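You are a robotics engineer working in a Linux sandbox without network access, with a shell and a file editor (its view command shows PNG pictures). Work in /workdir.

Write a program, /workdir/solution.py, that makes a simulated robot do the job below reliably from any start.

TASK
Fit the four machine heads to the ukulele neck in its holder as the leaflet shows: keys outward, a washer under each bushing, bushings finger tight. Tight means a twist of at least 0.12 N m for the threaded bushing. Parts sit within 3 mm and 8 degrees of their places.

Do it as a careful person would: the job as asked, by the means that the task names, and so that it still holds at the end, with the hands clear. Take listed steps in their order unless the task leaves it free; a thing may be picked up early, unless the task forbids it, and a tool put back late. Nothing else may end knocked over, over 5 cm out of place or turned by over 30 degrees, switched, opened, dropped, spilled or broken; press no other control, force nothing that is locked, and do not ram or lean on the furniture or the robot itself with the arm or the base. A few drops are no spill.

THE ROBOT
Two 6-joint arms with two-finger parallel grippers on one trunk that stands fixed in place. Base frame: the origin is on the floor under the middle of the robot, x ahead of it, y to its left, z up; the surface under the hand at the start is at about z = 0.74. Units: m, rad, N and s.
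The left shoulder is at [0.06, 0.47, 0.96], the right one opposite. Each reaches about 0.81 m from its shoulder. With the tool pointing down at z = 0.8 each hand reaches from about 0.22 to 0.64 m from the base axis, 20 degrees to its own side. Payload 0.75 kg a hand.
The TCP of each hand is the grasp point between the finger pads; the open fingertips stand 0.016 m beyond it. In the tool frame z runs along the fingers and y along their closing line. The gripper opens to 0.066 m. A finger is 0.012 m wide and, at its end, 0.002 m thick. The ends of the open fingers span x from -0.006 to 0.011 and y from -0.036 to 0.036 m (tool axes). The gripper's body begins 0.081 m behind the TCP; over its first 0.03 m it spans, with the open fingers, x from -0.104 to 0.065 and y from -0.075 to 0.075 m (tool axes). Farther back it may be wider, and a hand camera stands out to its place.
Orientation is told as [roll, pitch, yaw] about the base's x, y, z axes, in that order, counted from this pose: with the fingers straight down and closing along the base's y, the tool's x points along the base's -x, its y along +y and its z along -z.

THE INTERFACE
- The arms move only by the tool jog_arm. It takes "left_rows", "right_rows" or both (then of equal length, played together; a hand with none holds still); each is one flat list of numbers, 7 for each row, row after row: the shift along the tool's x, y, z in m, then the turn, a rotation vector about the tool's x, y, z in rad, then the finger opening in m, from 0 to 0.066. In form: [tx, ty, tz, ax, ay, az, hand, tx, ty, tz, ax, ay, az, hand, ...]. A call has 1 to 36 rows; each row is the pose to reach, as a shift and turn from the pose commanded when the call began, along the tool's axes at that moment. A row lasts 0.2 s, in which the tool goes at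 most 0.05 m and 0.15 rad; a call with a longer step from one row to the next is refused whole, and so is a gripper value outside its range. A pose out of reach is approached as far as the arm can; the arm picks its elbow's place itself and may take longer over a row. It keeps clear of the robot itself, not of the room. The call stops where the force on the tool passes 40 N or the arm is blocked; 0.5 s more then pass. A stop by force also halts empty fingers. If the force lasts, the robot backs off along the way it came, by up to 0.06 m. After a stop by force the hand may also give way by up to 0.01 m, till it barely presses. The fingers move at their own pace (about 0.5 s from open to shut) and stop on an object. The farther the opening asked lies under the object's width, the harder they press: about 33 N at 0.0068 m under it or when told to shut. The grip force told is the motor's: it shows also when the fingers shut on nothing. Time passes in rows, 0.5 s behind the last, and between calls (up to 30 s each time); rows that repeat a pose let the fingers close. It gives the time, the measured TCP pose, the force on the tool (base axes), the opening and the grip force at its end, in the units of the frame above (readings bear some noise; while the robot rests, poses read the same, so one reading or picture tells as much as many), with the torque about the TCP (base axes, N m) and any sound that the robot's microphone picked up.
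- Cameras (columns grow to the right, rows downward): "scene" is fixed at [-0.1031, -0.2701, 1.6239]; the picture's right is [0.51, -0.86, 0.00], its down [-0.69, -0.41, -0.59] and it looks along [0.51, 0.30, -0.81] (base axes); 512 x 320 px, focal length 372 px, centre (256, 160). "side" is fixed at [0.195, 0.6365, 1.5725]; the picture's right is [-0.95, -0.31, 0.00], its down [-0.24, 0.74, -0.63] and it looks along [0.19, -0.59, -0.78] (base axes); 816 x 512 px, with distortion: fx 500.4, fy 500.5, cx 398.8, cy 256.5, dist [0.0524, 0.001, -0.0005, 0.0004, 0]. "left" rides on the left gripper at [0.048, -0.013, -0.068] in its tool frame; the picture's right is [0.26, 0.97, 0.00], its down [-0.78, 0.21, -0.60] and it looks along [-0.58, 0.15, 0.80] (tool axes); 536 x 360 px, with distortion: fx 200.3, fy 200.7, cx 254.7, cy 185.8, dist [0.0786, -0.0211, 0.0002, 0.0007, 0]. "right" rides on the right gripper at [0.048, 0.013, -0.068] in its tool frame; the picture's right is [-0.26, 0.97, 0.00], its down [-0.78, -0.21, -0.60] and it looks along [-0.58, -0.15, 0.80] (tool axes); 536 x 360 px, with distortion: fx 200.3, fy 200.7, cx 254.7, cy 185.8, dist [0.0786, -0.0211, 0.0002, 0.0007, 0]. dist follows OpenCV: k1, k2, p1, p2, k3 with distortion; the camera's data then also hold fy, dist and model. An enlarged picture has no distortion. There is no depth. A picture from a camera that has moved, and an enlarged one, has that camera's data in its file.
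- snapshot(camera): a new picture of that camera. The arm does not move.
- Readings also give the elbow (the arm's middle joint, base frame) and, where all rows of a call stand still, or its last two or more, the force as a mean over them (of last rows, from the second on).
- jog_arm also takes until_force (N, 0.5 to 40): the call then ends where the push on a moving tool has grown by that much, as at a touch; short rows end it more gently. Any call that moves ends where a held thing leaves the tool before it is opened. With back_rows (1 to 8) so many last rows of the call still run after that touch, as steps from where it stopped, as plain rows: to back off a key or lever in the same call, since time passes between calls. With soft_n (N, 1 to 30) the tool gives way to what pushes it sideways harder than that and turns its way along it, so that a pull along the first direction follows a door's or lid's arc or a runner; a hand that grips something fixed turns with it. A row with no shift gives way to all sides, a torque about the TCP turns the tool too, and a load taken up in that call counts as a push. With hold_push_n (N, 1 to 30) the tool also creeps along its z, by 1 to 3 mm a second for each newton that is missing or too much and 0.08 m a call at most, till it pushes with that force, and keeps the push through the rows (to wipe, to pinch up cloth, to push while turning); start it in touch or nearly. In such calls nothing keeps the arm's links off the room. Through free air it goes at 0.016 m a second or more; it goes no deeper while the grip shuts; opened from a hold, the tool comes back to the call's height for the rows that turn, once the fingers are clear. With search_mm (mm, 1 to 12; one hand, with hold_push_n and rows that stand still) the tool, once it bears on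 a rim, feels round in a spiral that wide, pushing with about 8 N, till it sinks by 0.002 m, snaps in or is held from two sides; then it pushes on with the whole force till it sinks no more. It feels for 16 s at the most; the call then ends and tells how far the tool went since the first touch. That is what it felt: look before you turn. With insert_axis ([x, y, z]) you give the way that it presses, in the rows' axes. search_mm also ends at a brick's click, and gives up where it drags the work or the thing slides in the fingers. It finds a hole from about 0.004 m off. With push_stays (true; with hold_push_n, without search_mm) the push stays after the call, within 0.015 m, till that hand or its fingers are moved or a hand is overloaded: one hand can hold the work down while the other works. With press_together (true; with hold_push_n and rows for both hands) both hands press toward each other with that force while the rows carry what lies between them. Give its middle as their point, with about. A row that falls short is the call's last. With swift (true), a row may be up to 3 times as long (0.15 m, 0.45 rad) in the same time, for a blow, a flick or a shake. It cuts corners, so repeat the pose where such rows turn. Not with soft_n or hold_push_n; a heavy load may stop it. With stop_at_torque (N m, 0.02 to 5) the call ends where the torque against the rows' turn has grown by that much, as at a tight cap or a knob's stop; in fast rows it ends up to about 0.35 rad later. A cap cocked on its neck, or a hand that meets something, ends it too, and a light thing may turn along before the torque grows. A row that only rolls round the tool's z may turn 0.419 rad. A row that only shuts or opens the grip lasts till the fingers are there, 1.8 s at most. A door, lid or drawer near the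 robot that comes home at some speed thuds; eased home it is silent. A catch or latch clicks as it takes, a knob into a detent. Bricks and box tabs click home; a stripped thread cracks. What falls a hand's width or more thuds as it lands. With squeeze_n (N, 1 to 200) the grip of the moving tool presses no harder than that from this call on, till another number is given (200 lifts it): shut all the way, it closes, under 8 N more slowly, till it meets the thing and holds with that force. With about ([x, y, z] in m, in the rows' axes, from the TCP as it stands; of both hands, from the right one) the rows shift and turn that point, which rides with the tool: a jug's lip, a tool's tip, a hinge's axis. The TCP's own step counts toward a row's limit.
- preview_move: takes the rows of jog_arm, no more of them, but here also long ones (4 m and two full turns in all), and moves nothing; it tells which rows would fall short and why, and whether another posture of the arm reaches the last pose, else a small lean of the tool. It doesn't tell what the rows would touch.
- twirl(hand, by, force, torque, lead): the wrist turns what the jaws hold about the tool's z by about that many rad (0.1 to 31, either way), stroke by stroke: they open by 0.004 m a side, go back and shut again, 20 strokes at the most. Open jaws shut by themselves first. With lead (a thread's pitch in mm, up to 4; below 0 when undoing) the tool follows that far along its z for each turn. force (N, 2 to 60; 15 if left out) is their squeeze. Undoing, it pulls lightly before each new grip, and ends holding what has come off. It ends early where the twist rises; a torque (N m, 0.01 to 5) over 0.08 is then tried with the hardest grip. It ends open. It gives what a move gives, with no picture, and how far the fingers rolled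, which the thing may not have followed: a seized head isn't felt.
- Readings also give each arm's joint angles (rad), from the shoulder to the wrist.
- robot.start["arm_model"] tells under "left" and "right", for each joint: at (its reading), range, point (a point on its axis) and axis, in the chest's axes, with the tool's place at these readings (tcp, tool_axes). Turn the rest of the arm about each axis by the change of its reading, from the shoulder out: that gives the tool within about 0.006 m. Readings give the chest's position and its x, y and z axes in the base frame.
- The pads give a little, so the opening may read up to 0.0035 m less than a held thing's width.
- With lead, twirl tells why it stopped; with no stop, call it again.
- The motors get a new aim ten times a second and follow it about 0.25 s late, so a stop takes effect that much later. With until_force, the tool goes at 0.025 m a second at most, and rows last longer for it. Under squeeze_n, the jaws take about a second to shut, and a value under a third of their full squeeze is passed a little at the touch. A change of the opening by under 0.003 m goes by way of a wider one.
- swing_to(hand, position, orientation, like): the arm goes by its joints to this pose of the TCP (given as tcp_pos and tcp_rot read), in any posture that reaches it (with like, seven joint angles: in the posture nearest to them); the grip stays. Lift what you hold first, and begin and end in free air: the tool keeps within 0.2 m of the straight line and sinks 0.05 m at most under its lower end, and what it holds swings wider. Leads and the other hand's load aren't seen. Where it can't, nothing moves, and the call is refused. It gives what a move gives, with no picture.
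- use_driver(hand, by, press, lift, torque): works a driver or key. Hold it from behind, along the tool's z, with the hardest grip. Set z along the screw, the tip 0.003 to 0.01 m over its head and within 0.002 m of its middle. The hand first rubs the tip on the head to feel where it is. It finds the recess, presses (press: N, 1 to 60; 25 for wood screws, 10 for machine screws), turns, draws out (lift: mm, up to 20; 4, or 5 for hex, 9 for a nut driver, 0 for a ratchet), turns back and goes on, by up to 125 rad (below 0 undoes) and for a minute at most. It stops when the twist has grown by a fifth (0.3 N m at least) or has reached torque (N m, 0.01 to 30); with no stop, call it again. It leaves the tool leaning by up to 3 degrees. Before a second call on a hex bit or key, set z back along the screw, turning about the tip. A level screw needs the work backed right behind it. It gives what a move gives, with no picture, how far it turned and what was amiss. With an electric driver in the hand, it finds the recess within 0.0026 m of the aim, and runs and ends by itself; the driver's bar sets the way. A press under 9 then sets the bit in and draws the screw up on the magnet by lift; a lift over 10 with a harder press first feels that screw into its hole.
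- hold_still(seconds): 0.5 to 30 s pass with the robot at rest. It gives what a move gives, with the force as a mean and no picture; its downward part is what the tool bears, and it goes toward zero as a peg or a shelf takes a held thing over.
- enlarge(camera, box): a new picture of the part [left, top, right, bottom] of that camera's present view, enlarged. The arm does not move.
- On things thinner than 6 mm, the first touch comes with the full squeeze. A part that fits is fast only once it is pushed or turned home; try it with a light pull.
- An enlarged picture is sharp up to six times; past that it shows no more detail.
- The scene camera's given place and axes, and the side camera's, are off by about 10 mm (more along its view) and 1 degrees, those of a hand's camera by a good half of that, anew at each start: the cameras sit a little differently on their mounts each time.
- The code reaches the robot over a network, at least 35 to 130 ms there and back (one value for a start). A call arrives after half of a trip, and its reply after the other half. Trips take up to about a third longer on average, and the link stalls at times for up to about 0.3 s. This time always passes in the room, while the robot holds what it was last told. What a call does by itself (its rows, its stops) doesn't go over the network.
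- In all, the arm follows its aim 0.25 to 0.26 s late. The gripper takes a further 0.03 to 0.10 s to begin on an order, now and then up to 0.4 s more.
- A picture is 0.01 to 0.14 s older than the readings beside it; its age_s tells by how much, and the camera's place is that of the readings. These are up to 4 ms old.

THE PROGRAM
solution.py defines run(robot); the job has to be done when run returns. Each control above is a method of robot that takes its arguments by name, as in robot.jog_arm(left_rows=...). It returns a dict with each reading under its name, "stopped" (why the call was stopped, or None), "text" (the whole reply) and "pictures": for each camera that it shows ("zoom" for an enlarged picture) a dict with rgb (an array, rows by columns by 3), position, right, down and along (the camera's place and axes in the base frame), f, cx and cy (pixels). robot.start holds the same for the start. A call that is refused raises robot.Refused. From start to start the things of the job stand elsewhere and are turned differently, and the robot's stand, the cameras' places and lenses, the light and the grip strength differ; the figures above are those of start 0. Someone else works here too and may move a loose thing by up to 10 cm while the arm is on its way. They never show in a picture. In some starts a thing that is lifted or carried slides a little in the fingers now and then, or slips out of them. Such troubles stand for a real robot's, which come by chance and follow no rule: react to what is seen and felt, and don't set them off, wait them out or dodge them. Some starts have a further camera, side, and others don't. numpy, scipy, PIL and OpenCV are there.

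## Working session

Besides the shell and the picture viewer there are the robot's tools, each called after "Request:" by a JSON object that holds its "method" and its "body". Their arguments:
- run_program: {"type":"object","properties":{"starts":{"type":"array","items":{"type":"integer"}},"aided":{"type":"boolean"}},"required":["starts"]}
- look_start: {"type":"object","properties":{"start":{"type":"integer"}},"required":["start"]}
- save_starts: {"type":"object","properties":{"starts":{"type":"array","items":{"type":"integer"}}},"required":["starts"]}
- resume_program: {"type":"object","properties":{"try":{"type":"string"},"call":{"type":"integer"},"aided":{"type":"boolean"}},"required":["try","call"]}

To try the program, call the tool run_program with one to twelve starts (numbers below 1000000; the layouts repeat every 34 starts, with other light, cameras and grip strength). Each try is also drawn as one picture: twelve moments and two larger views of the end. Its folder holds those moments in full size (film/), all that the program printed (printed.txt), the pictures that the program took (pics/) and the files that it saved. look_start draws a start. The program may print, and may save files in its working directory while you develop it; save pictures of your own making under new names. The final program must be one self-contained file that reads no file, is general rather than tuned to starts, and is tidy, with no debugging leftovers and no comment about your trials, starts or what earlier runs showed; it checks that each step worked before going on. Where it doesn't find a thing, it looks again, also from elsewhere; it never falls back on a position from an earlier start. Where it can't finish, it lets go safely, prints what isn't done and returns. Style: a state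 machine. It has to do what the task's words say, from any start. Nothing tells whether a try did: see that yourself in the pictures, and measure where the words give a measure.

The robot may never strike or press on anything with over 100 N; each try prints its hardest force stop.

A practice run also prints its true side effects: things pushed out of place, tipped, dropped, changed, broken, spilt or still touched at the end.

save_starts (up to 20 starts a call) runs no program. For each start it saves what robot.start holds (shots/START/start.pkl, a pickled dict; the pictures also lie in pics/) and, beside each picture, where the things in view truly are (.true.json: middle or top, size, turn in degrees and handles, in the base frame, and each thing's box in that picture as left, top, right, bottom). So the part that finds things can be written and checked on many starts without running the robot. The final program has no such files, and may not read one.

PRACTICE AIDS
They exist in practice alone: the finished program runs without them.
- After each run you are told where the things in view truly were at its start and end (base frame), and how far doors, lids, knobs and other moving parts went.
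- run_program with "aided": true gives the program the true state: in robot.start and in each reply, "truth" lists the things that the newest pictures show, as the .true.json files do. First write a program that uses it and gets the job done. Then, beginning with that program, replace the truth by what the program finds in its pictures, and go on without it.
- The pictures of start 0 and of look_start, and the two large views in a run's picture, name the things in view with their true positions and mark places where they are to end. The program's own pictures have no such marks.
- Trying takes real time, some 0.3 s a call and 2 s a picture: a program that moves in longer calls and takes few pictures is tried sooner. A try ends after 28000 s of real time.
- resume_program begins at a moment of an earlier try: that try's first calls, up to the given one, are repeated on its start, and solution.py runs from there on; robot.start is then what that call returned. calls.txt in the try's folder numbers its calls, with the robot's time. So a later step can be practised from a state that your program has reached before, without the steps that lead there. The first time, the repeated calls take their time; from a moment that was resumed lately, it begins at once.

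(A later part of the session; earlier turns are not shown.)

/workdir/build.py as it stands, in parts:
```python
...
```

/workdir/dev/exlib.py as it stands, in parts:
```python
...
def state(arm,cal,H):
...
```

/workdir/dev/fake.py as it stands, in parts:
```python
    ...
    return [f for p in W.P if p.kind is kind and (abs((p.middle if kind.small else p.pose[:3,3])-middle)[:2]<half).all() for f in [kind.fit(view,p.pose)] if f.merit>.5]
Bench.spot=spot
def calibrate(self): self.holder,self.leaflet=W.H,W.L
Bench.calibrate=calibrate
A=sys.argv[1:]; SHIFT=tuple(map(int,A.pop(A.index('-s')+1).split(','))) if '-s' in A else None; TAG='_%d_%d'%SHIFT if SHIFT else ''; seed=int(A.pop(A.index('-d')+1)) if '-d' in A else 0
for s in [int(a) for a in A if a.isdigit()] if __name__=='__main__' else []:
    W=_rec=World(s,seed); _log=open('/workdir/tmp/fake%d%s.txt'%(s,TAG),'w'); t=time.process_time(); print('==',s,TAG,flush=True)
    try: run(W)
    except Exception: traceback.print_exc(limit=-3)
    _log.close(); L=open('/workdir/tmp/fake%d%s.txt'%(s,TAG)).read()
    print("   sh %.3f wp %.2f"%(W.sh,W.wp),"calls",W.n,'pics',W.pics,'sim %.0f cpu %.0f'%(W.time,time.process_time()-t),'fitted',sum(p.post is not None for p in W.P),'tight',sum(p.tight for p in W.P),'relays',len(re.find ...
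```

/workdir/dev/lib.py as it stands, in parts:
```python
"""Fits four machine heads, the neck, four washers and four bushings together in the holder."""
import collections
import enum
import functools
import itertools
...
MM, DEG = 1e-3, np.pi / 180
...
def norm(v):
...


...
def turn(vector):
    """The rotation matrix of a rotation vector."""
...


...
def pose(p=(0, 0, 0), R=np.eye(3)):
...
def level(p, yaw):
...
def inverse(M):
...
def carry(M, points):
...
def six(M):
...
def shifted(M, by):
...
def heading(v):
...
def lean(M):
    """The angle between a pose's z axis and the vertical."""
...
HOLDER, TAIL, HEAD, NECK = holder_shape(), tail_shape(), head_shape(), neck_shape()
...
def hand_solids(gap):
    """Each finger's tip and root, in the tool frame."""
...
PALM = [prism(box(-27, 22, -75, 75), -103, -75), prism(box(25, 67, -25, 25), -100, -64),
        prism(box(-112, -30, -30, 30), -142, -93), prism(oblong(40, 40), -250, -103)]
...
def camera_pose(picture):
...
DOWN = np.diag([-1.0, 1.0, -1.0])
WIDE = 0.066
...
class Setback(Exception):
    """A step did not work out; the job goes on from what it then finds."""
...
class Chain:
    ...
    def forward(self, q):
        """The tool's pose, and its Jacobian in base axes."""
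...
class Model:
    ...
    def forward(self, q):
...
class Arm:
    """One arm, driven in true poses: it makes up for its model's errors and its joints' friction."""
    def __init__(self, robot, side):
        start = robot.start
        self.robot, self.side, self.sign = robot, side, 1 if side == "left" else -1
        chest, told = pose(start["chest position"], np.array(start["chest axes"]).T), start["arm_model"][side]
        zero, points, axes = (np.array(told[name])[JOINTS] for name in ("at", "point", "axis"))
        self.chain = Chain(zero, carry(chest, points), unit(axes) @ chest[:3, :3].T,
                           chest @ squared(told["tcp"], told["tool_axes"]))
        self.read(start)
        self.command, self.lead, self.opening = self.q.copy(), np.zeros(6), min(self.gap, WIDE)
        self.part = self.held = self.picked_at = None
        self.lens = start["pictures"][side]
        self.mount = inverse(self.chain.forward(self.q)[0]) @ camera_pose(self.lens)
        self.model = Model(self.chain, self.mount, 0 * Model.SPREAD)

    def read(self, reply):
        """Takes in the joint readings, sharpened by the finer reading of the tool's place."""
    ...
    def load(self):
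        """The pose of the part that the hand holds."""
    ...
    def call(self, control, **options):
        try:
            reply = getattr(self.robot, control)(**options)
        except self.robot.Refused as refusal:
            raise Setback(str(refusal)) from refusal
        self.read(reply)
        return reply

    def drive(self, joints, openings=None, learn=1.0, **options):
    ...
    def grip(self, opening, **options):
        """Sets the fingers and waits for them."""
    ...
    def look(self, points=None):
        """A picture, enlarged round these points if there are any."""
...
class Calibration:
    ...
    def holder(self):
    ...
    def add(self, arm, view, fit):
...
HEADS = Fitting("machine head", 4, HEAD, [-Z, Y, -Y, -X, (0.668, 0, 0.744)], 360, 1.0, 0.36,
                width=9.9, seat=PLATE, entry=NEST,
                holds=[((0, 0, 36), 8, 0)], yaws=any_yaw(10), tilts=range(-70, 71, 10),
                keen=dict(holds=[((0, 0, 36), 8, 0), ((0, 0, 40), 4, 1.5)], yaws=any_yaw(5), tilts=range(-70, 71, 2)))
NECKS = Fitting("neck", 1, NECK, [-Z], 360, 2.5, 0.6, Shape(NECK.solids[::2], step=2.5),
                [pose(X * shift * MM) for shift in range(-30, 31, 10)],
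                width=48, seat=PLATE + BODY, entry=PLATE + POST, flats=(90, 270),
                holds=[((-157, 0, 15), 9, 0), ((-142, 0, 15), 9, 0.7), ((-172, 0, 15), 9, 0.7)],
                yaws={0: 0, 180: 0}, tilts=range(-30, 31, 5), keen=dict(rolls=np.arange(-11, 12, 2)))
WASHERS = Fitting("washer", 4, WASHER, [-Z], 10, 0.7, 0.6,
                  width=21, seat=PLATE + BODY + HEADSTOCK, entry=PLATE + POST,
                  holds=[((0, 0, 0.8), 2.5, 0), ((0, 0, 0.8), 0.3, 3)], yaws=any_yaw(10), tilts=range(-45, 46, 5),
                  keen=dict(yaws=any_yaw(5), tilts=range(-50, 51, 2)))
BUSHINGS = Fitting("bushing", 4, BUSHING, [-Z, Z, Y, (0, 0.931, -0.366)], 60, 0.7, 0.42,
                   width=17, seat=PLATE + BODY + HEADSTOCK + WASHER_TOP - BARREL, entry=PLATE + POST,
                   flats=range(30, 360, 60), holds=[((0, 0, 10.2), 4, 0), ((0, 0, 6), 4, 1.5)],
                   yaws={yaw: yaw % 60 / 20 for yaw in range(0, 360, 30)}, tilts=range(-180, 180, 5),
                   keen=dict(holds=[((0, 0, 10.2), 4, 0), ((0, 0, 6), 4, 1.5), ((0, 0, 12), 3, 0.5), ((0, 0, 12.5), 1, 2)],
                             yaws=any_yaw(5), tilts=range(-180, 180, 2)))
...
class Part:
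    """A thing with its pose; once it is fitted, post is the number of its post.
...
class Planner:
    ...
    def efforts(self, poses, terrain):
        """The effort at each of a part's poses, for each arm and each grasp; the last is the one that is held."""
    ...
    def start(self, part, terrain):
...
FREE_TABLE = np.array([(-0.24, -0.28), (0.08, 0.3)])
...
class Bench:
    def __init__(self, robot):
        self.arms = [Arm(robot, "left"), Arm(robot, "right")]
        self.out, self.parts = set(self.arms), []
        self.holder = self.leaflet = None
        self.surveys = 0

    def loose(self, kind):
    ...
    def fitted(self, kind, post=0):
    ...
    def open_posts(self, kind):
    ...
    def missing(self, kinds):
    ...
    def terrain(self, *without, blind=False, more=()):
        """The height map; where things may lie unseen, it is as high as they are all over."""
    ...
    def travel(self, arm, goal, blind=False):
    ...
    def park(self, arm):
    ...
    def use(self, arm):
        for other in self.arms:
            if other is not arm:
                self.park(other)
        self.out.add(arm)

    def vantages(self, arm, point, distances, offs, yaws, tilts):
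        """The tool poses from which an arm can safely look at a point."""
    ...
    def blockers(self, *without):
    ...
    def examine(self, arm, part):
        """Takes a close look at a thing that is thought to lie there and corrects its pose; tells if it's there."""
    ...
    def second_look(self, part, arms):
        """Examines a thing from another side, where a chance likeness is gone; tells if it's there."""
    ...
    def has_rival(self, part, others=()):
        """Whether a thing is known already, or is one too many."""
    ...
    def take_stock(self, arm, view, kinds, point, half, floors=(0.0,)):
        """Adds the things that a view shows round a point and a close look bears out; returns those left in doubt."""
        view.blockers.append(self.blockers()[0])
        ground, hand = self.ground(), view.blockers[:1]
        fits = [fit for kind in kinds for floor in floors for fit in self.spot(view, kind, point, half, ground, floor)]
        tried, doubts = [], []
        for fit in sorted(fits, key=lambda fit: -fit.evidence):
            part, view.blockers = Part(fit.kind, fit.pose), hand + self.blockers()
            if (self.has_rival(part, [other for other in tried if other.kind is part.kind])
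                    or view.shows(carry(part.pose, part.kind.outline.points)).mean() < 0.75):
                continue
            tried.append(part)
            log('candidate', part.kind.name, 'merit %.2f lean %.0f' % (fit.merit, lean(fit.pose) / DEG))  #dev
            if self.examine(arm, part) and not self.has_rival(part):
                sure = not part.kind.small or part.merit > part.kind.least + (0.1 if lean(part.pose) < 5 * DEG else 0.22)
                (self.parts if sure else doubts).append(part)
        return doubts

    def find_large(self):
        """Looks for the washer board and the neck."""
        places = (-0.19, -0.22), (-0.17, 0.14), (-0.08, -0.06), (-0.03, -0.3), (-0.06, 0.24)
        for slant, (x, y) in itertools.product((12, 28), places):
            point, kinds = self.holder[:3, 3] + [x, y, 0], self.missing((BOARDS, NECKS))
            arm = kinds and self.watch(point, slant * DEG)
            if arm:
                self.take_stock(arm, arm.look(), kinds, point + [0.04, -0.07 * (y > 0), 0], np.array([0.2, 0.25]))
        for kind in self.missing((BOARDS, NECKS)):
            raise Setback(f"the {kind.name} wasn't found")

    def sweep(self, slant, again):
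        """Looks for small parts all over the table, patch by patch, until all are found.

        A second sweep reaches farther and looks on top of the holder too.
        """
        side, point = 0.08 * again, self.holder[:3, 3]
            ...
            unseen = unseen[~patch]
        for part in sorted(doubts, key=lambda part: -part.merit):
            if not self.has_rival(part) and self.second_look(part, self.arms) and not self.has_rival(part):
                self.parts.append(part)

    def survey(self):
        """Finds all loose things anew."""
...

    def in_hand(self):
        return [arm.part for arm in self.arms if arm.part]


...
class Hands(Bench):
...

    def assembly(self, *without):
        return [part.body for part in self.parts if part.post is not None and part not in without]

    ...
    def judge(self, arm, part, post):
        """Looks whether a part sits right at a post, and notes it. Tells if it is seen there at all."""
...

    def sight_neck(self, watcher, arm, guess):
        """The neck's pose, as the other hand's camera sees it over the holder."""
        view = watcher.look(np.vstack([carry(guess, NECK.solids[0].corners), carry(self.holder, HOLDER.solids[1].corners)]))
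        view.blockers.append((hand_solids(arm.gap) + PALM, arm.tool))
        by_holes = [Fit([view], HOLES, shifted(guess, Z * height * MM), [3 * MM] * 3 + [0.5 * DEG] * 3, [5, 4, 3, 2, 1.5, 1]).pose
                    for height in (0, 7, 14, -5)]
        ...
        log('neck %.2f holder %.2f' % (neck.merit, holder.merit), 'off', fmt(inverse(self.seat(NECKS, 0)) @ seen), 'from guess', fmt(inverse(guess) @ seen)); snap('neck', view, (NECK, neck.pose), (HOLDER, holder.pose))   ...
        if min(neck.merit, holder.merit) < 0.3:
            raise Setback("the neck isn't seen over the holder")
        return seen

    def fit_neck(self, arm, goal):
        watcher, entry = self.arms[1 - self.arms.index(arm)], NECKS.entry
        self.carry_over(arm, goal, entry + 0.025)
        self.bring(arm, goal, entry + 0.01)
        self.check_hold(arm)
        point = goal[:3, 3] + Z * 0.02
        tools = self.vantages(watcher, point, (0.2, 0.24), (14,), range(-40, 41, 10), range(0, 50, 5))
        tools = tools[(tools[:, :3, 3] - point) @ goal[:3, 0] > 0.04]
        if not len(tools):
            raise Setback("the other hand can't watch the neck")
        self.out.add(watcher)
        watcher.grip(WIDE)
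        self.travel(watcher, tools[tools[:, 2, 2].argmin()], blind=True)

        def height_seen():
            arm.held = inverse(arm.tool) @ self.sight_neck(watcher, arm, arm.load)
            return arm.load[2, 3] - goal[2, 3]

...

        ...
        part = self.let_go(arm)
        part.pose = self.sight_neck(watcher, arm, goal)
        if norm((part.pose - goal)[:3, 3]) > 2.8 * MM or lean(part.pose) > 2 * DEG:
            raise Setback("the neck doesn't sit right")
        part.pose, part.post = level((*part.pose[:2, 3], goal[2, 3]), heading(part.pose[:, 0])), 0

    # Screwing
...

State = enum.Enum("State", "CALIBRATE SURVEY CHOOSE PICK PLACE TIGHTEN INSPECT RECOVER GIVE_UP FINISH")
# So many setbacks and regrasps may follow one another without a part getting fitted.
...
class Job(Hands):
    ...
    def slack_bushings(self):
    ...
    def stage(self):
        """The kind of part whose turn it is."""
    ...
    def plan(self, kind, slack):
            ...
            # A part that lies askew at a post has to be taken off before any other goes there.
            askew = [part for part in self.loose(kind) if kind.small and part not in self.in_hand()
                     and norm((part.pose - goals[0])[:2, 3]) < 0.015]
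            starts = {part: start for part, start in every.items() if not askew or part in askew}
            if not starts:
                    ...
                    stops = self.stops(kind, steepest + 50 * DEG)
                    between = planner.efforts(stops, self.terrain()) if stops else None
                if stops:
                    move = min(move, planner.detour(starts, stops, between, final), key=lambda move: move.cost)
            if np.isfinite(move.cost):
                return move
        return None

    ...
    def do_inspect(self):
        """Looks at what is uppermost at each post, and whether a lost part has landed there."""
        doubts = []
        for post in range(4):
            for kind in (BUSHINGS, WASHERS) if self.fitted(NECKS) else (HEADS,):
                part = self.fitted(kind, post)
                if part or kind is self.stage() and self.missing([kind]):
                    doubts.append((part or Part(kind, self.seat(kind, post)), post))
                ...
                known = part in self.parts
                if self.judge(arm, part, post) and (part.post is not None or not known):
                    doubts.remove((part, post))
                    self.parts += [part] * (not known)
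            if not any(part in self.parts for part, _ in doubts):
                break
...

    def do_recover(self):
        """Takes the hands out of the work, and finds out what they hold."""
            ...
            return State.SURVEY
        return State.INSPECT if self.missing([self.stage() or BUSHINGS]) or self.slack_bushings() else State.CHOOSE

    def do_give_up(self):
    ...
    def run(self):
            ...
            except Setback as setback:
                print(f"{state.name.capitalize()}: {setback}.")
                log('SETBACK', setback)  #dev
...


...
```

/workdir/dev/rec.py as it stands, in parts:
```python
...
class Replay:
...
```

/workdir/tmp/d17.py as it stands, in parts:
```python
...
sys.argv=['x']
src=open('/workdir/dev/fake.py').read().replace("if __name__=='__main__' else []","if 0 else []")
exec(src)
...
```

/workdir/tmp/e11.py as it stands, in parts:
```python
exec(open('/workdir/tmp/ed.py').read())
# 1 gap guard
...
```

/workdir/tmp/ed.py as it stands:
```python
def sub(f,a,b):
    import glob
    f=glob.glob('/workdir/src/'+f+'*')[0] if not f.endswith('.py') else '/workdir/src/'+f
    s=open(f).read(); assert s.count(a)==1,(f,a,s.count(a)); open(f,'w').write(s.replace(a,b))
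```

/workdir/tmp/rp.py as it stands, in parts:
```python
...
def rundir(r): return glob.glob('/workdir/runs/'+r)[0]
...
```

```bash
cd /workdir && cat > tmp/q.py <<'EOF'
exec(open('/workdir/tmp/rp.py').read())
np.set_printoptions(precision=4)
def tcp(r,s):
    roll,pitch,yaw=r[s+'_tcp_rot']; return pose(r[s+'_tcp_pos'],turn(Z*yaw)@turn(Y*pitch)@turn(X*roll)@DOWN)
for run in ('037_start155','037_start136'):
    R=Replay(rundir(run)); arms={s:Arm(R,s) for s in ('left','right')}; D=[]; E=[]; fresh={}; T={}
    mount={s:inverse(tcp(R.start,s))@camera_pose(R.start['pictures'][s]) for s in arms}
    for name,kw,r in R.L[1:]:
        if r is None: continue
        if name=='enlarge':
            s=kw['camera']; p=r['pictures']['zoom']
            if fresh.get(s): D.append(six(inverse(T[s])@camera_pose(p)@inverse(mount[s]))*1000); E.append(six(inverse(T[s])@arms[s].chain.forward(arms[s].q)[0])*1000)
            fresh[s]=0
        else:
            s='left' if 'left_rows' in kw else 'right'; arms[s].read(r); T[s]=tcp(r,s); fresh={s:1}
    print(run,p['position'],p['right'],p['along']); print(' picture vs tcp: mean',np.mean(D,0).round(2),'sd',np.std(D,0).round(2)); print(' chain vs tcp: mean',np.mean(E,0).round(2),'sd',np.std(E,0).round(2))
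    print(np.round(D[20:32],1))
EOF
python3 tmp/q.py
```

```text
037_start155 [0.4402 0.1391 0.936 ] [ 0.6384  0.7637 -0.096 ] [ 0.5576 -0.5448 -0.6262]
 picture vs tcp: mean [-0.05  0.35 -0.03  1.42 -0.19 -0.08] sd [1.03 0.66 0.38 1.68 1.31 0.64]
 chain vs tcp: mean [ 0.01 -0.   -0.   -0.06 -0.25 -0.05] sd [0.01 0.01 0.01 0.4  0.35 0.15]
[[-0.2  0.1  0.3 -0.3 -0.1 -0.1]
 [ 0.3  0.1  0.   1.5  0.4 -1. ]
 [ 0.1  0.3 -0.1  0.9  0.4 -0.6]
 [ 0.2 -0.   0.1  1.3  0.7  0.4]
 [ 0.   0.1 -0.1  0.9  0.6 -0.5]
 [ 0.4 -0.1 -0.1  0.4  0.4 -0.2]
 [-0.4  0.3 -0.9  0.5 -0.9  0.3]
 [-0.1 -0.1  0.4 -1.6 -1.5 -0.3]
 [ 0.8  0.   0.2  2.   1.7 -0. ]
 [ 0.4  0.1  0.4  1.4  1.4 -0.8]
 [ 0.7 -1.5  0.1  2.1 -2.3 -0.1]
 [-1.3  1.6 -0.   0.  -0.8  0.9]]
037_start136 [0.3808 0.0766 0.9181] [ 0.5516  0.83   -0.0823] [ 0.6189 -0.4734 -0.6269]
 picture vs tcp: mean [ 0.52  0.23 -0.19 -0.71  0.21  0.1 ] sd [0.78 1.16 0.25 1.21 1.88 1.25]
 chain vs tcp: mean [ 0.01  0.    0.    0.   -0.16  0.03] sd [0.01 0.01 0.01 0.32 0.32 0.15]
[[ 0.3 -0.2 -0.  -0.2  2.2  1.8]
 [ 0.6 -0.1  0.1  1.   3.   1.4]
 [ 0.3 -0.4 -0.1  0.3  1.5  0.2]
 [ 0.2 -0.3  0.2  1.5  1.9  0.1]
 [ 0.6 -0.1 -0.2  0.2  1.8  0. ]
 [-0.1 -0.2  0.  -0.2 -0.5 -0.8]
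 [-0.3 -0.4  0.5 -0.4 -0.4 -0.2]
 [ 1.4  0.   0.  -1.   3.4  0.8]
 [ 1.1  0.1 -0.5 -0.2  2.4  0.5]
 [ 1.4  0.4 -0.2 -0.9  1.7  0. ]
 [ 1.4  0.1 -0.4 -1.2  2.3  0.6]
 [-1.1 -1.2 -0.1 -2.1 -4.  -0.4]]
```

```bash
cd /workdir && cat > tmp/q.py <<'EOF'
exec(open('/workdir/tmp/rp.py').read())
np.set_printoptions(precision=4)
def tcp(r,s):
    roll,pitch,yaw=r[s+'_tcp_rot']; return pose(r[s+'_tcp_pos'],turn(Z*yaw)@turn(Y*pitch)@turn(X*roll)@DOWN)
for run in ('037_start155','037_start136'):
    R=Replay(rundir(run)); L=[c for c in R.L if c[2] is not None]
    mount={s:inverse(tcp(R.start,s))@camera_pose(R.start['pictures'][s]) for s in ('left','right')}; shown=0
    for n in range(2,len(L)-3):
        name,kw,r=L[n]
        if name=='enlarge' and L[n-1][0]=='jog_arm':
            s=kw['camera']; k=n
            while k<len(L)-1 and L[k][0]=='enlarge': k+=1
            if L[k][0]!='jog_arm' or s+'_rows' not in L[n-1][1]: continue
            rows=np.reshape(L[k][1].get(s+'_rows',[0]*7),(-1,7))
            if abs(rows[:,:6]).max()<1e-6 and shown<14:
                shown+=1
                C=camera_pose(r['pictures']['zoom'])@inverse(mount[s]); A,B=tcp(L[n-1][2],s),tcp(L[k][2],s)
                print(n,s,'pic-before',(six(inverse(A)@C)*1000).round(1),'after-before',(six(inverse(A)@B)*1000).round(1),'dt %.1f'%(L[k][2]['time']-L[n-1][2]['time']),r['pictures']['zoom'].get('age_s'))
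    # successive pictures with no move between
    S=[six(inverse(camera_pose(L[n-1][2]['pictures']['zoom']))@camera_pose(L[n][2]['pictures']['zoom']))*1000 for n in range(2,len(L)) if L[n][0]==L[n-1][0]=='enlarge' and L[n][1]['camera']==L[n-1][1]['camera']]
    print('successive pictures',np.quantile(norm(np.array(S)[:,:3]),[.5,.9,1]).round(2))
EOF
python3 tmp/q.py
```

```text
5 left pic-before [ 0.2  0.1  0.3  2.2  0.2 -0.5] after-before [ 0.1 -0.2 -0.2  2.   0.   0. ] dt 2.3 0.03
154 right pic-before [-1.7  1.2 -0.6  0.8 -2.4 -0.2] after-before [-1.   0.1 -0.3  0.7 -2.1 -1.4] dt 1.7 0.047
175 right pic-before [-1.4  1.3 -0.5  1.1 -0.9  1.1] after-before [-0.8 -0.3 -1.1  1.  -2.   0.1] dt 2.8 0.027
279 left pic-before [ 0.6  0.2 -0.1  3.   1.  -0.8] after-before [-0.8 -0.  -2.1  0.   2.  -0. ] dt 1.6 0.048
282 left pic-before [0.9 0.1 0.2 3.4 0.5 0.3] after-before [ 1.2 -1.   1.2  3.5 -0.1 -1.9] dt 3.0 0.042
297 left pic-before [1.  0.2 0.1 3.1 1.5 0.1] after-before [-0.1  0.   0.2  0.   0.   0. ] dt 1.3 0.051
300 right pic-before [-1.   1.3 -0.2 -1.1 -2.   0.5] after-before [-0.   0.1  0.1  0.   0.   0. ] dt 1.6 0.023
successive pictures [0.1  0.4  0.95]
5 left pic-before [-0.2 -0.1  0.   0.1 -0.3 -1. ] after-before [-0.3 -0.  -0.2  0.   0.   0. ] dt 2.3 0.038
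155 right pic-before [ 1.4  0.2 -0.3 -0.6  1.3  0.9] after-before [-0.6 -0.2 -0.6  2.  -1.   0. ] dt 1.6 0.025
180 left pic-before [ 0.  -0.6 -0.2  0.1 -1.9 -0.9] after-before [-0.7  0.2 -0.1 -2.1  2.1  3.9] dt 2.8 0.024
195 left pic-before [-0.5 -1.  -0.   0.8 -3.  -0.5] after-before [ 0.  -0.1  0.3  2.   0.  -0. ] dt 1.5 0.034
198 right pic-before [ 2.   0.5 -0.5 -1.9  0.8  0. ] after-before [-0.1 -0.1  0.  -0.  -2.   0.1] dt 1.8 0.031
275 right pic-before [ 1.   0.2 -0.6 -0.6  1.5  1. ] after-before [-1.2 -0.2 -1.  -0.  -1.   0. ] dt 1.9 0.029
305 right pic-before [ 1.5  0.2 -0.3 -1.5  2.6  1.4] after-before [-0.9 -0.  -0.8  0.5 -1.9  1. ] dt 1.8 0.055
339 right pic-before [ 1.2  0.2 -0.4 -0.6  2.5  0.3] after-before [-0.5 -0.1 -0.7  1.  -2.  -0. ] dt 1.6 0.041
420 right pic-before [ 1.3  0.4 -0.4 -1.   1.7  1. ] after-before [-1.5 -0.1 -1.7 -2.  -2.   0. ] dt 1.8 0.043
616 left pic-before [ 0.  -0.8 -0.2 -0.1 -1.8 -2.1] after-before [-0.7  0.4 -0.7 -2.3 -2.   1.9] dt 1.8 0.023
808 right pic-before [ 1.4  0.4 -0.  -1.7  1.4  0.8] after-before [-0.8 -0.  -1.4 -0.  -3.   0. ] dt 1.5 0.035
1013 right pic-before [ 0.6 -0.1  0.1 -0.7  1.8  0.1] after-before [ 0.3 -0.2  0.2  0.   0.   0. ] dt 2.7 0.055
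successive pictures [0.1  0.24 0.9 ]
```

```bash
cd /workdir && cat > tmp/e12.py <<'EOF'
exec(open('/workdir/tmp/ed.py').read())
# both arms are read after each call
sub('p4', '''        self.part = self.held = self.picked_at = None
''', '''        self.part = self.held = self.picked_at = self.other = None
''')
sub('p4', '''        self.read(reply)
        return reply
''', '''        # An arm at rest creeps, so both are read.
        self.read(reply)
        self.other.read(reply)
        return reply
''')
sub('p7', '''        self.arms = [Arm(robot, "left"), Arm(robot, "right")]
''', '''        self.arms = left, right = Arm(robot, "left"), Arm(robot, "right")
        left.other, right.other = right, left
''')
sub('p7', '''        for other in self.arms:
            if other is not arm:
                self.park(other)
        self.out.add(arm)
''', '''        self.park(arm.other)
        self.out.add(arm)
''')
# second looks for large things that are only partly in view
sub('p7', '''            if self.examine(arm, part) and not self.has_rival(part):
                sure = not part.kind.small or part.merit > part.kind.least + (0.1 if lean(part.pose) < 5 * DEG else 0.22)
                (self.parts if sure else doubts).append(part)
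        return doubts
''', '''            found = self.examine(arm, part)
            if part.merit >= part.kind.least and not self.has_rival(part):
                margin = part.kind.small * (0.1 if lean(part.pose) < 5 * DEG else 0.22)
                (self.parts if found and part.merit >= part.kind.least + margin else doubts).append(part)
        return doubts

    def settle(self, doubts):
        """Adds those of some doubtful things that are still wanted and that a second look bears out."""
        for part in sorted(doubts, key=lambda part: -part.merit):
            if not self.has_rival(part) and self.second_look(part, self.arms) and not self.has_rival(part):
                self.parts.append(part)
''')
sub('p7', '''        for part in sorted(doubts, key=lambda part: -part.merit):
            if not self.has_rival(part) and self.second_look(part, self.arms) and not self.has_rival(part):
                self.parts.append(part)

    def survey(self):''', '''        self.settle(doubts)

    def survey(self):''')
sub('p7', '''                self.take_stock(arm, arm.look(), kinds, point + [0.04, -0.07 * (y > 0), 0], np.array([0.2, 0.25]))
''', '''                middle = point + [0.04, -0.07 * (y > 0), 0]
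                self.settle(self.take_stock(arm, arm.look(), kinds, middle, np.array([0.2, 0.25])))
''')
# stops away from the edges
sub('p7', '''    def in_hand(self):
''', '''    def edge_risk(self, poses):
        """The cost of poses near the table's edges, over which a part that slips may roll."""
        inside = (np.array(poses)[:, :2, 3] - self.holder[:2, 3] - FREE_TABLE[0]).min(1)
        return np.maximum(0.08 - inside, 0) / 0.04

    def in_hand(self):
''')
sub('p8', '''                    between = planner.efforts(stops, self.terrain()) if stops else None
                if stops:
''', '''                    if stops:
                        risk = self.edge_risk(stops) * (kind is not WASHERS)
                        between = planner.efforts(stops, self.terrain()) + risk[:, None, None]
                if stops:
''')
# askew parts
sub('p8', '''    def assembly(self, *without):''', '''    def askew(self, kind, post):
        """The parts that lie at a post but don't sit right."""
        return [part for part in self.loose(kind)
                if part not in self.in_hand() and norm((part.pose - self.seat(kind, post))[:2, 3]) < 0.015]

    def assembly(self, *without):''')
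sub('p8', '''            askew = [part for part in self.loose(kind) if kind.small and part not in self.in_hand()
                     and norm((part.pose - goals[0])[:2, 3]) < 0.015]
''', '''            askew = self.askew(kind, post)
''')
# the neck
sub('p8', '''    def sight_neck(self, watcher, arm, guess):
        """The neck's pose, as the other hand's camera sees it over the holder."""
        view = watcher.look(np.vstack([carry(guess, NECK.solids[0].corners), carry(self.holder, HOLDER.solids[1].corners)]))
        view.blockers.append((hand_solids(arm.gap) + PALM, arm.tool))
''', '''    def watch_neck(self, watcher):
        """Takes a camera to where it sees the headstock over the holder, clear of the hand that brings the neck."""
        point = self.seat(NECKS, 0)[:3, 3] + Z * 0.02
        tools = self.vantages(watcher, point, (0.2, 0.24), (14,), range(-40, 41, 10), range(0, 50, 5))
        tools = tools[(tools[:, :3, 3] - point) @ self.holder[:3, 0] > 0.04]
        if not len(tools):
            raise Setback(f"the {watcher.side} hand can't watch the neck")
        self.out.add(watcher)
        watcher.grip(WIDE)
        self.travel(watcher, tools[tools[:, 2, 2].argmin()], blind=True)

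    def sight_neck(self, watcher, guess):
        """The neck's pose, as a camera sees it over the holder, or None."""
        view = watcher.look(np.vstack([carry(guess, NECK.solids[0].corners), carry(self.holder, HOLDER.solids[1].corners)]))
        view.blockers.append((hand_solids(watcher.other.gap) + PALM, watcher.other.tool))
''')
sub('p8', '''        if min(neck.merit, holder.merit) < 0.3:
            raise Setback("the neck isn't seen over the holder")
        return seen

    def fit_neck(self, arm, goal):
        watcher, entry = self.arms[1 - self.arms.index(arm)], NECKS.entry
''', '''        return seen if min(neck.merit, holder.merit) > 0.3 else None

    def judge_neck(self, watcher, part):
        """Looks whether the neck sits right, and notes it. Tells if it is seen over the holder at all."""
        seat = self.seat(NECKS, 0)
        seen = self.sight_neck(watcher, seat)
        if seen is not None:
            offset = (seen - seat)[:3, 3]
            sits = norm(offset[:2]) < 4 * MM and offset[2] < 2.8 * MM and lean(seen) < 2 * DEG
            part.pose, part.post = (seat, 0) if sits else (seen, None)
        return seen is not None

    def fit_neck(self, arm, goal):
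        watcher, entry = arm.other, NECKS.entry
''')
sub('p8', '''        point = goal[:3, 3] + Z * 0.02
        tools = self.vantages(watcher, point, (0.2, 0.24), (14,), range(-40, 41, 10), range(0, 50, 5))
        tools = tools[(tools[:, :3, 3] - point) @ goal[:3, 0] > 0.04]
        if not len(tools):
            raise Setback("the other hand can't watch the neck")
        self.out.add(watcher)
        watcher.grip(WIDE)
        self.travel(watcher, tools[tools[:, 2, 2].argmin()], blind=True)

        def height_seen():
            arm.held = inverse(arm.tool) @ self.sight_neck(watcher, arm, arm.load)
''', '''        self.watch_neck(watcher)

        def height_seen():
            seen = self.sight_neck(watcher, arm.load)
            if seen is None:
                raise Setback("the neck isn't seen over the holder")
            arm.held = inverse(arm.tool) @ seen
''')
sub('p8', '''        part.pose = self.sight_neck(watcher, arm, goal)
        if norm((part.pose - goal)[:3, 3]) > 2.8 * MM or lean(part.pose) > 2 * DEG:
            raise Setback("the neck doesn't sit right")
        part.pose, part.post = level((*part.pose[:2, 3], goal[2, 3]), heading(part.pose[:, 0])), 0
''', '''        self.judge_neck(watcher, part)
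        if part.post is None:
            raise Setback("the neck doesn't sit right")
''')
# inspection
sub('p8', '''State = enum.Enum("State", "CALIBRATE SURVEY CHOOSE PICK PLACE TIGHTEN INSPECT RECOVER GIVE_UP FINISH")''',
 '''State = enum.Enum("State", "CALIBRATE SURVEY CHOOSE PICK PLACE TIGHTEN INSPECT INSPECT_NECK RECOVER GIVE_UP FINISH")''')
sub('p8', '''        """Looks at what is uppermost at each post, and whether a lost part has landed there."""
        doubts = []
        for post in range(4):
            for kind in (BUSHINGS, WASHERS) if self.fitted(NECKS) else (HEADS,):
                part = self.fitted(kind, post)
''', '''        """Looks at what is uppermost at each post, and whether a lost part has landed there."""
        doubts = []
        for post in range(4):
            for kind in (BUSHINGS, WASHERS) if self.fitted(NECKS) else (HEADS,):
                part = self.fitted(kind, post) or next(iter(self.askew(kind, post)), None)
''')
sub('p8', '''                if self.judge(arm, part, post) and (part.post is not None or not known):
                    doubts.remove((part, post))
                    self.parts += [part] * (not known)
''', '''                with contextlib.suppress(Setback):
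                    if self.judge(arm, part, post) and (part.post is not None or not known):
                        doubts.remove((part, post))
                        self.parts += [part] * (not known)
''')
sub('p1', 'import collections\n', 'import collections\nimport contextlib\n')
sub('p8', '''    def do_recover(self):''', '''    def do_inspect_neck(self):
        """Looks whether a neck that is lost, or seemed askew, sits on the heads after all."""
        watcher, part = self.arms[1], Part(NECKS, self.seat(NECKS, 0))
        self.use(watcher)
        self.watch_neck(watcher)
        if not self.judge_neck(watcher, part):
            self.parts = [other for other in self.parts if other.kind is not NECKS]
            return State.INSPECT
        self.parts = [other for other in self.parts if other.kind is not NECKS] + [part]
        return State.CHOOSE

    def do_recover(self):''')
sub('p8', '''        return State.INSPECT if self.missing([self.stage() or BUSHINGS]) or self.slack_bushings() else State.CHOOSE
''', '''        kind = self.stage() or BUSHINGS
        if self.missing([kind]) or self.slack_bushings() or any(self.askew(kind, post) for post in self.open_posts(kind)):
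            return State.INSPECT_NECK if kind is NECKS else State.INSPECT
        return State.CHOOSE
''')
sub('p8', '''        watcher, part = self.arms[1], Part(NECKS, self.seat(NECKS, 0))
        self.use(watcher)
        self.watch_neck(watcher)
        if not self.judge_neck(watcher, part):
            self.parts = [other for other in self.parts if other.kind is not NECKS]
            return State.INSPECT
        self.parts = [other for other in self.parts if other.kind is not NECKS] + [part]
        return State.CHOOSE
''', '''        watcher, neck = self.arms[1], Part(NECKS, self.seat(NECKS, 0))
        self.use(watcher)
        self.watch_neck(watcher)
        seen = self.judge_neck(watcher, neck)
        self.parts = [part for part in self.parts if part.kind is not NECKS] + [neck] * seen
        return State.CHOOSE if seen else State.INSPECT
''')
sub('p8', '''print(f"{state.name.capitalize()}: {setback}.")''', '''print(f"{state.name.capitalize().replace('_', ' ')}: {setback}.")''')
EOF
python3 tmp/e12.py && python3 build.py && grep -n "self.arms\b" src/*.py | cut -c1-170
```

```text
src/p5_bench.py:106:        self.arms, self.sightings, self.pads = arms, ([], []), ([], [])
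src/p5_bench.py:116:        return Model(self.arms[k].chain, self.arms[k].mount, values[self.own[k]])
src/p5_bench.py:119:        k, axes = self.arms.index(arm), np.kron(np.eye(2), view.camera[:3, :3])
src/p5_bench.py:134:            self.pads[self.arms.index(arm)].append(carry(inverse(arm.eye) @ fit.pose, PAD))
src/p5_bench.py:148:        for k, arm in enumerate(self.arms):
src/p6_parts.py:160:        self.arms, self.kind, self.grasps, self.slack = arms, kind, kind.grasps, slack
src/p6_parts.py:168:        for k, arm in enumerate(self.arms):
src/p6_parts.py:178:        efforts[self.arms.index(self.holding), -1] = 0
src/p6_parts.py:188:            moves.append(Move(total.min(), part, self.arms[arm], grip, self.kind.opening, goals[goal], post))
src/p7_bench.py:18:        self.arms = left, right = Arm(robot, "left"), Arm(robot, "right")
src/p7_bench.py:20:        self.out, self.parts = set(self.arms), []
src/p7_bench.py:84:        arm = self.arms[0]
src/p7_bench.py:98:                    calibration = Calibration(self.arms, match)
src/p7_bench.py:111:        for arm in self.arms:
src/p7_bench.py:137:        for arm in self.arms[::-1 if point[1] < 0.1 else 1]:
src/p7_bench.py:233:            if not self.has_rival(part) and self.second_look(part, self.arms) and not self.has_rival(part):
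src/p7_bench.py:310:        return [arm.part for arm in self.arms if arm.part]
src/p8_job.py:319:        costs = np.array([effort(arm, tools, (LOOSE, BUSHINGS.width), terrain, 3 * MM) for arm in self.arms])
src/p8_job.py:324:        log('SPANNER', part.post, self.arms[arm].side, 'tilt', tilts[tilt] / DEG, 'yaw', yaws[yaw] / DEG, 'cost %.1f' % (costs.min() / 9))  #dev
src/p8_job.py:325:        return self.arms[arm], yaws[yaw], tilts[tilt]
src/p8_job.py:407:        planner, options = Planner(self.arms, kind, self.setbacks, slack), []
src/p8_job.py:444:            planner = Planner(self.arms, loose)
src/p8_job.py:451:        for part, arm in itertools.product(parts, self.arms):
src/p8_job.py:482:            for arm in self.arms:
src/p8_job.py:519:        arm = self.arms[0]
src/p8_job.py:540:        watcher, neck = self.arms[1], Part(NECKS, self.seat(NECKS, 0))
src/p8_job.py:549:        for arm in self.arms:
src/p8_job.py:576:        for arm in self.arms:
src/p8_job.py:582:        for arm in self.arms:
```

```bash
cd /workdir && python3 - <<'EOF'
exec(open('/workdir/tmp/ed.py').read())
sub('p8','''            if seen is None:
                raise Setback("the neck isn't seen over the holder")
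''','''            if seen is None or not arm.holds:
                raise Setback("the neck isn't seen in the fingers over the holder")
''')
s=open('/workdir/dev/fake.py').read()
s=s.replace("Bench.spot=spot\n","""Bench.spot=spot
if os.environ.get('MIS'):
    _jn,_j=Hands.judge_neck,Hands.judge; _done=set()
    def jn(self,watcher,part):
        r=_jn(self,watcher,part)
        if (id(W),0) not in _done:
            _done.add((id(W),0)); part.post=None; part.pose=shifted(part.pose,np.array([.003,.002,.003]))
            if os.environ['MIS']=='2': self.parts.remove(part)
        return r
    def j(self,arm,part,post):
        r=_j(self,arm,part,post)
        if (id(W),part.kind) not in _done: _done.add((id(W),part.kind)); part.post=None; return r and os.environ['MIS']=='1'
        return r
    Hands.judge_neck,Hands.judge=jn,j
""")
open('/workdir/dev/fake.py','w').write(s)
EOF
python3 build.py; ( (MIS=1 python3 dev/fake.py 0 12; MIS=2 python3 dev/fake.py 5 16; python3 dev/fake.py 15 4 3) > tmp/fa.txt 2>&1 &  python3 dev/fake.py -d 7 1 2 6 7 8 9 13 > tmp/fb.txt 2>&1; wait); cat tmp/fa.txt tmp/fb.txt | cut -c1-150 | sed -E 's/spanner.*hits/hits/'; grep -E 'PLAN bushing' tmp/fake15.txt | tail -9 | cut -c1-160
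```

```text
== 0 
Place: the machine head doesn't sit right.
Place: the neck doesn't sit right.
Place: the washer doesn't sit right.
Place: the bushing doesn't sit right.
Done: all parts are fitted and the bushings are tight.
   sh 1.019 wp 0.58 calls 953 pics 214 sim 1621 cpu 27 fitted 13 tight 4 relays 0 maxcost 4.7 spanner [('r', '20'), ('l', '14'), ('r', '14'), ('l', '5
== 12 
Place: the machine head doesn't sit right.
Place: the neck doesn't sit right.
Place: the washer doesn't sit right.
Place: the bushing doesn't sit right.
Done: all parts are fitted and the bushings are tight.
   sh 1.137 wp 0.31 calls 1028 pics 229 sim 1688 cpu 35 fitted 13 tight 4 relays 5 maxcost 7.9 spanner [('l', '10'), ('l', '5'), ('l', '5'), ('l', '0'
== 5 
Place: the machine head doesn't sit right.
Place: the neck doesn't sit right.
Place: the washer doesn't sit right.
Place: the bushing doesn't sit right.
Done: all parts are fitted and the bushings are tight.
   sh 1.109 wp 0.34 calls 1060 pics 249 sim 2209 cpu 37 fitted 13 tight 4 relays 4 maxcost 13.3 spanner [('r', '45'), ('r', '35'), ('l', '35'), ('l', 
== 16 
Place: the machine head doesn't sit right.
Place: the neck doesn't sit right.
Place: the washer doesn't sit right.
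Place: the bushing doesn't sit right.
Done: all parts are fitted and the bushings are tight.
   sh 1.120 wp 0.36 calls 993 pics 237 sim 1802 cpu 27 fitted 13 tight 4 relays 1 maxcost 10.3 spanner [('l', '35'), ('l', '25'), ('r', '25'), ('r', '
== 15 
Done: all parts are fitted and the bushings are tight.
   sh 1.065 wp 0.49 calls 1004 pics 214 sim 1679 cpu 36 fitted 13 tight 4 relays 5 maxcost 34.9 spanner [('l', '25'), ('l', '14'), ('l', '14'), ('l', 
== 4 
Done: all parts are fitted and the bushings are tight.
   sh 1.086 wp 0.45 calls 966 pics 206 sim 1649 cpu 37 fitted 13 tight 4 relays 3 maxcost 35.2 spanner [('l', '14'), ('l', '5'), ('l', '5'), ('l', '0'
== 3 
Done: all parts are fitted and the bushings are tight.
   sh 1.092 wp 0.32 calls 967 pics 210 sim 1663 cpu 38 fitted 13 tight 4 relays 2 maxcost 16.0 spanner [('l', '14'), ('l', '10'), ('l', '5'), ('l', '0
== 1 
Place: the bushing has turned in the fingers.
Done: all parts are fitted and the bushings are tight.
   sh 1.105 wp 0.28 calls 1036 pics 228 sim 1713 cpu 35 fitted 13 tight 4 relays 6 maxcost 7.5 spanner [('l', '25'), ('l', '14'), ('l', '14'), ('l', '
== 2 
Place: slipped out.
Choose: no bushing can be taken to its place.
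Choose: no bushing can be taken to its place.
Choose: no bushing can be taken to its place.
Choose: no bushing can be taken to its place.
Choose: no bushing can be taken to its place.
Choose: no bushing can be taken to its place.
Choose: no bushing can be taken to its place.
Choose: no bushing can be taken to its place.
Not done - bushing: 1 not fitted.
   sh 1.050 wp 0.51 calls 942 pics 295 sim 1425 cpu 46 fitted 12 tight 3 relays 0 maxcost 4.2 hits {}
== 6 
Place: slipped out.
Done: all parts are fitted and the bushings are tight.
   sh 1.078 wp 0.43 calls 988 pics 234 sim 1645 cpu 28 fitted 13 tight 4 relays 1 maxcost 13.0 spanner [('r', '20'), ('l', '14'), ('r', '14'), ('l', '
== 7 
Place: the machine head doesn't sit right.
Place: the machine head has turned in the fingers.
Done: all parts are fitted and the bushings are tight.
   sh 1.085 wp 0.40 calls 1016 pics 227 sim 1699 cpu 31 fitted 13 tight 4 relays 3 maxcost 7.2 spanner [('l', '5'), ('l', '0'), ('l', '0'), ('l', '0')
== 8 
Place: slipped out.
Done: all parts are fitted and the bushings are tight.
   sh 1.099 wp 0.28 calls 1082 pics 251 sim 1798 cpu 36 fitted 13 tight 4 relays 5 maxcost 9.0 spanner [('l', '25'), ('l', '14'), ('l', '14'), ('l', '
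== 9 
Place: the washer has turned in the fingers.
Done: all parts are fitted and the bushings are tight.
   sh 1.085 wp 0.36 calls 1025 pics 226 sim 1702 cpu 37 fitted 13 tight 4 relays 5 maxcost 11.6 spanner [('l', '25'), ('l', '14'), ('l', '14'), ('l', 
== 13 
Place: the washer has turned in the fingers.
Pick: the washer doesn't lie as it seemed to.
Done: all parts are fitted and the bushings are tight.
   sh 1.105 wp 0.46 calls 957 pics 212 sim 1597 cpu 33 fitted 13 tight 4 relays 2 maxcost 7.2 spanner [('r', '20'), ('r', '14'), ('l', '14'), ('l', '5
[634] PLAN bushing right post None cost 5.4 held to [349.62  73.72 740.  ] lean 0
[642] PLAN bushing left post 2 cost 0.8 from [349.62  73.72 746.75] lean 0 tilt 15 to [533.09  90.31 782.6 ] lean 0
[650] PLAN bushing left post 2 cost 0.5 held to [533.09  90.31 782.6 ] lean 0
[799] PLAN bushing right post None cost 34.9 from [ 425.05 -212.79  746.91] lean 180 tilt 15 to [349.62  73.72 753.5 ] lean 180
[807] PLAN bushing right post None cost 31.5 held to [349.62  73.72 753.5 ] lean 180
[815] PLAN bushing left post None cost 27.5 from [349.62  73.72 746.75] lean 180 tilt 50 to [343.   159.57 748.5 ] lean 90
[824] PLAN bushing left post None cost 17.8 held to [366.24 137.87 748.5 ] lean 90
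[834] PLAN bushing left post 3 cost 11.8 from [369.62 143.72 748.5 ] lean 90 tilt 50 to [487.09  91.12 782.6 ] lean 0
[842] PLAN bushing left post 3 cost 4.2 held to [487.09  91.12 782.6 ] lean 0
```

```bash
cd /workdir && grep -E '\*\* scat|STOCK' tmp/fake2.txt | tail -3 | cut -c1-300; grep -E '\*\* scat' tmp/fake2.txt; python3 - <<'EOF'
import pickle
H,L=pickle.load(open('/workdir/tmp/holders2.pkl','rb')); print(H[2][:3,3],L[2][:3,3])
EOF
```

```text
[899] STOCK [('washer board', [270, -210, 749], 0, 0.8), ('bushing', [515, 108, 749], 90, 0.8)]
[920] STOCK [('washer board', [270, -210, 749], 0, 0.8), ('bushing', [515, 108, 748], 90, 0.8)]
[941] STOCK [('washer board', [270, -210, 749], 0, 0.8), ('bushing', [515, 109, 748], 90, 0.8)]
[438] ** scattered bushing [514.61 108.49 748.5 ] 89.99999999991
[0.44958 0.01935 0.74   ] [0.60842 0.1586  0.74   ]
```

```bash
cd /workdir && sed -i '/^PATIENCE = 7  #dev/d' src/p8_job.py && python3 build.py dev && rm -rf src_ctx11 && cp -r src src_ctx11 && grep -n PATIENCE solution.py && df -h /workdir | tail -1
```

```text
1915:PATIENCE = 12
2135:            if self.tries > PATIENCE and state is not State.FINISH:
/dev/vda        252G   11G   71G  13% /
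```

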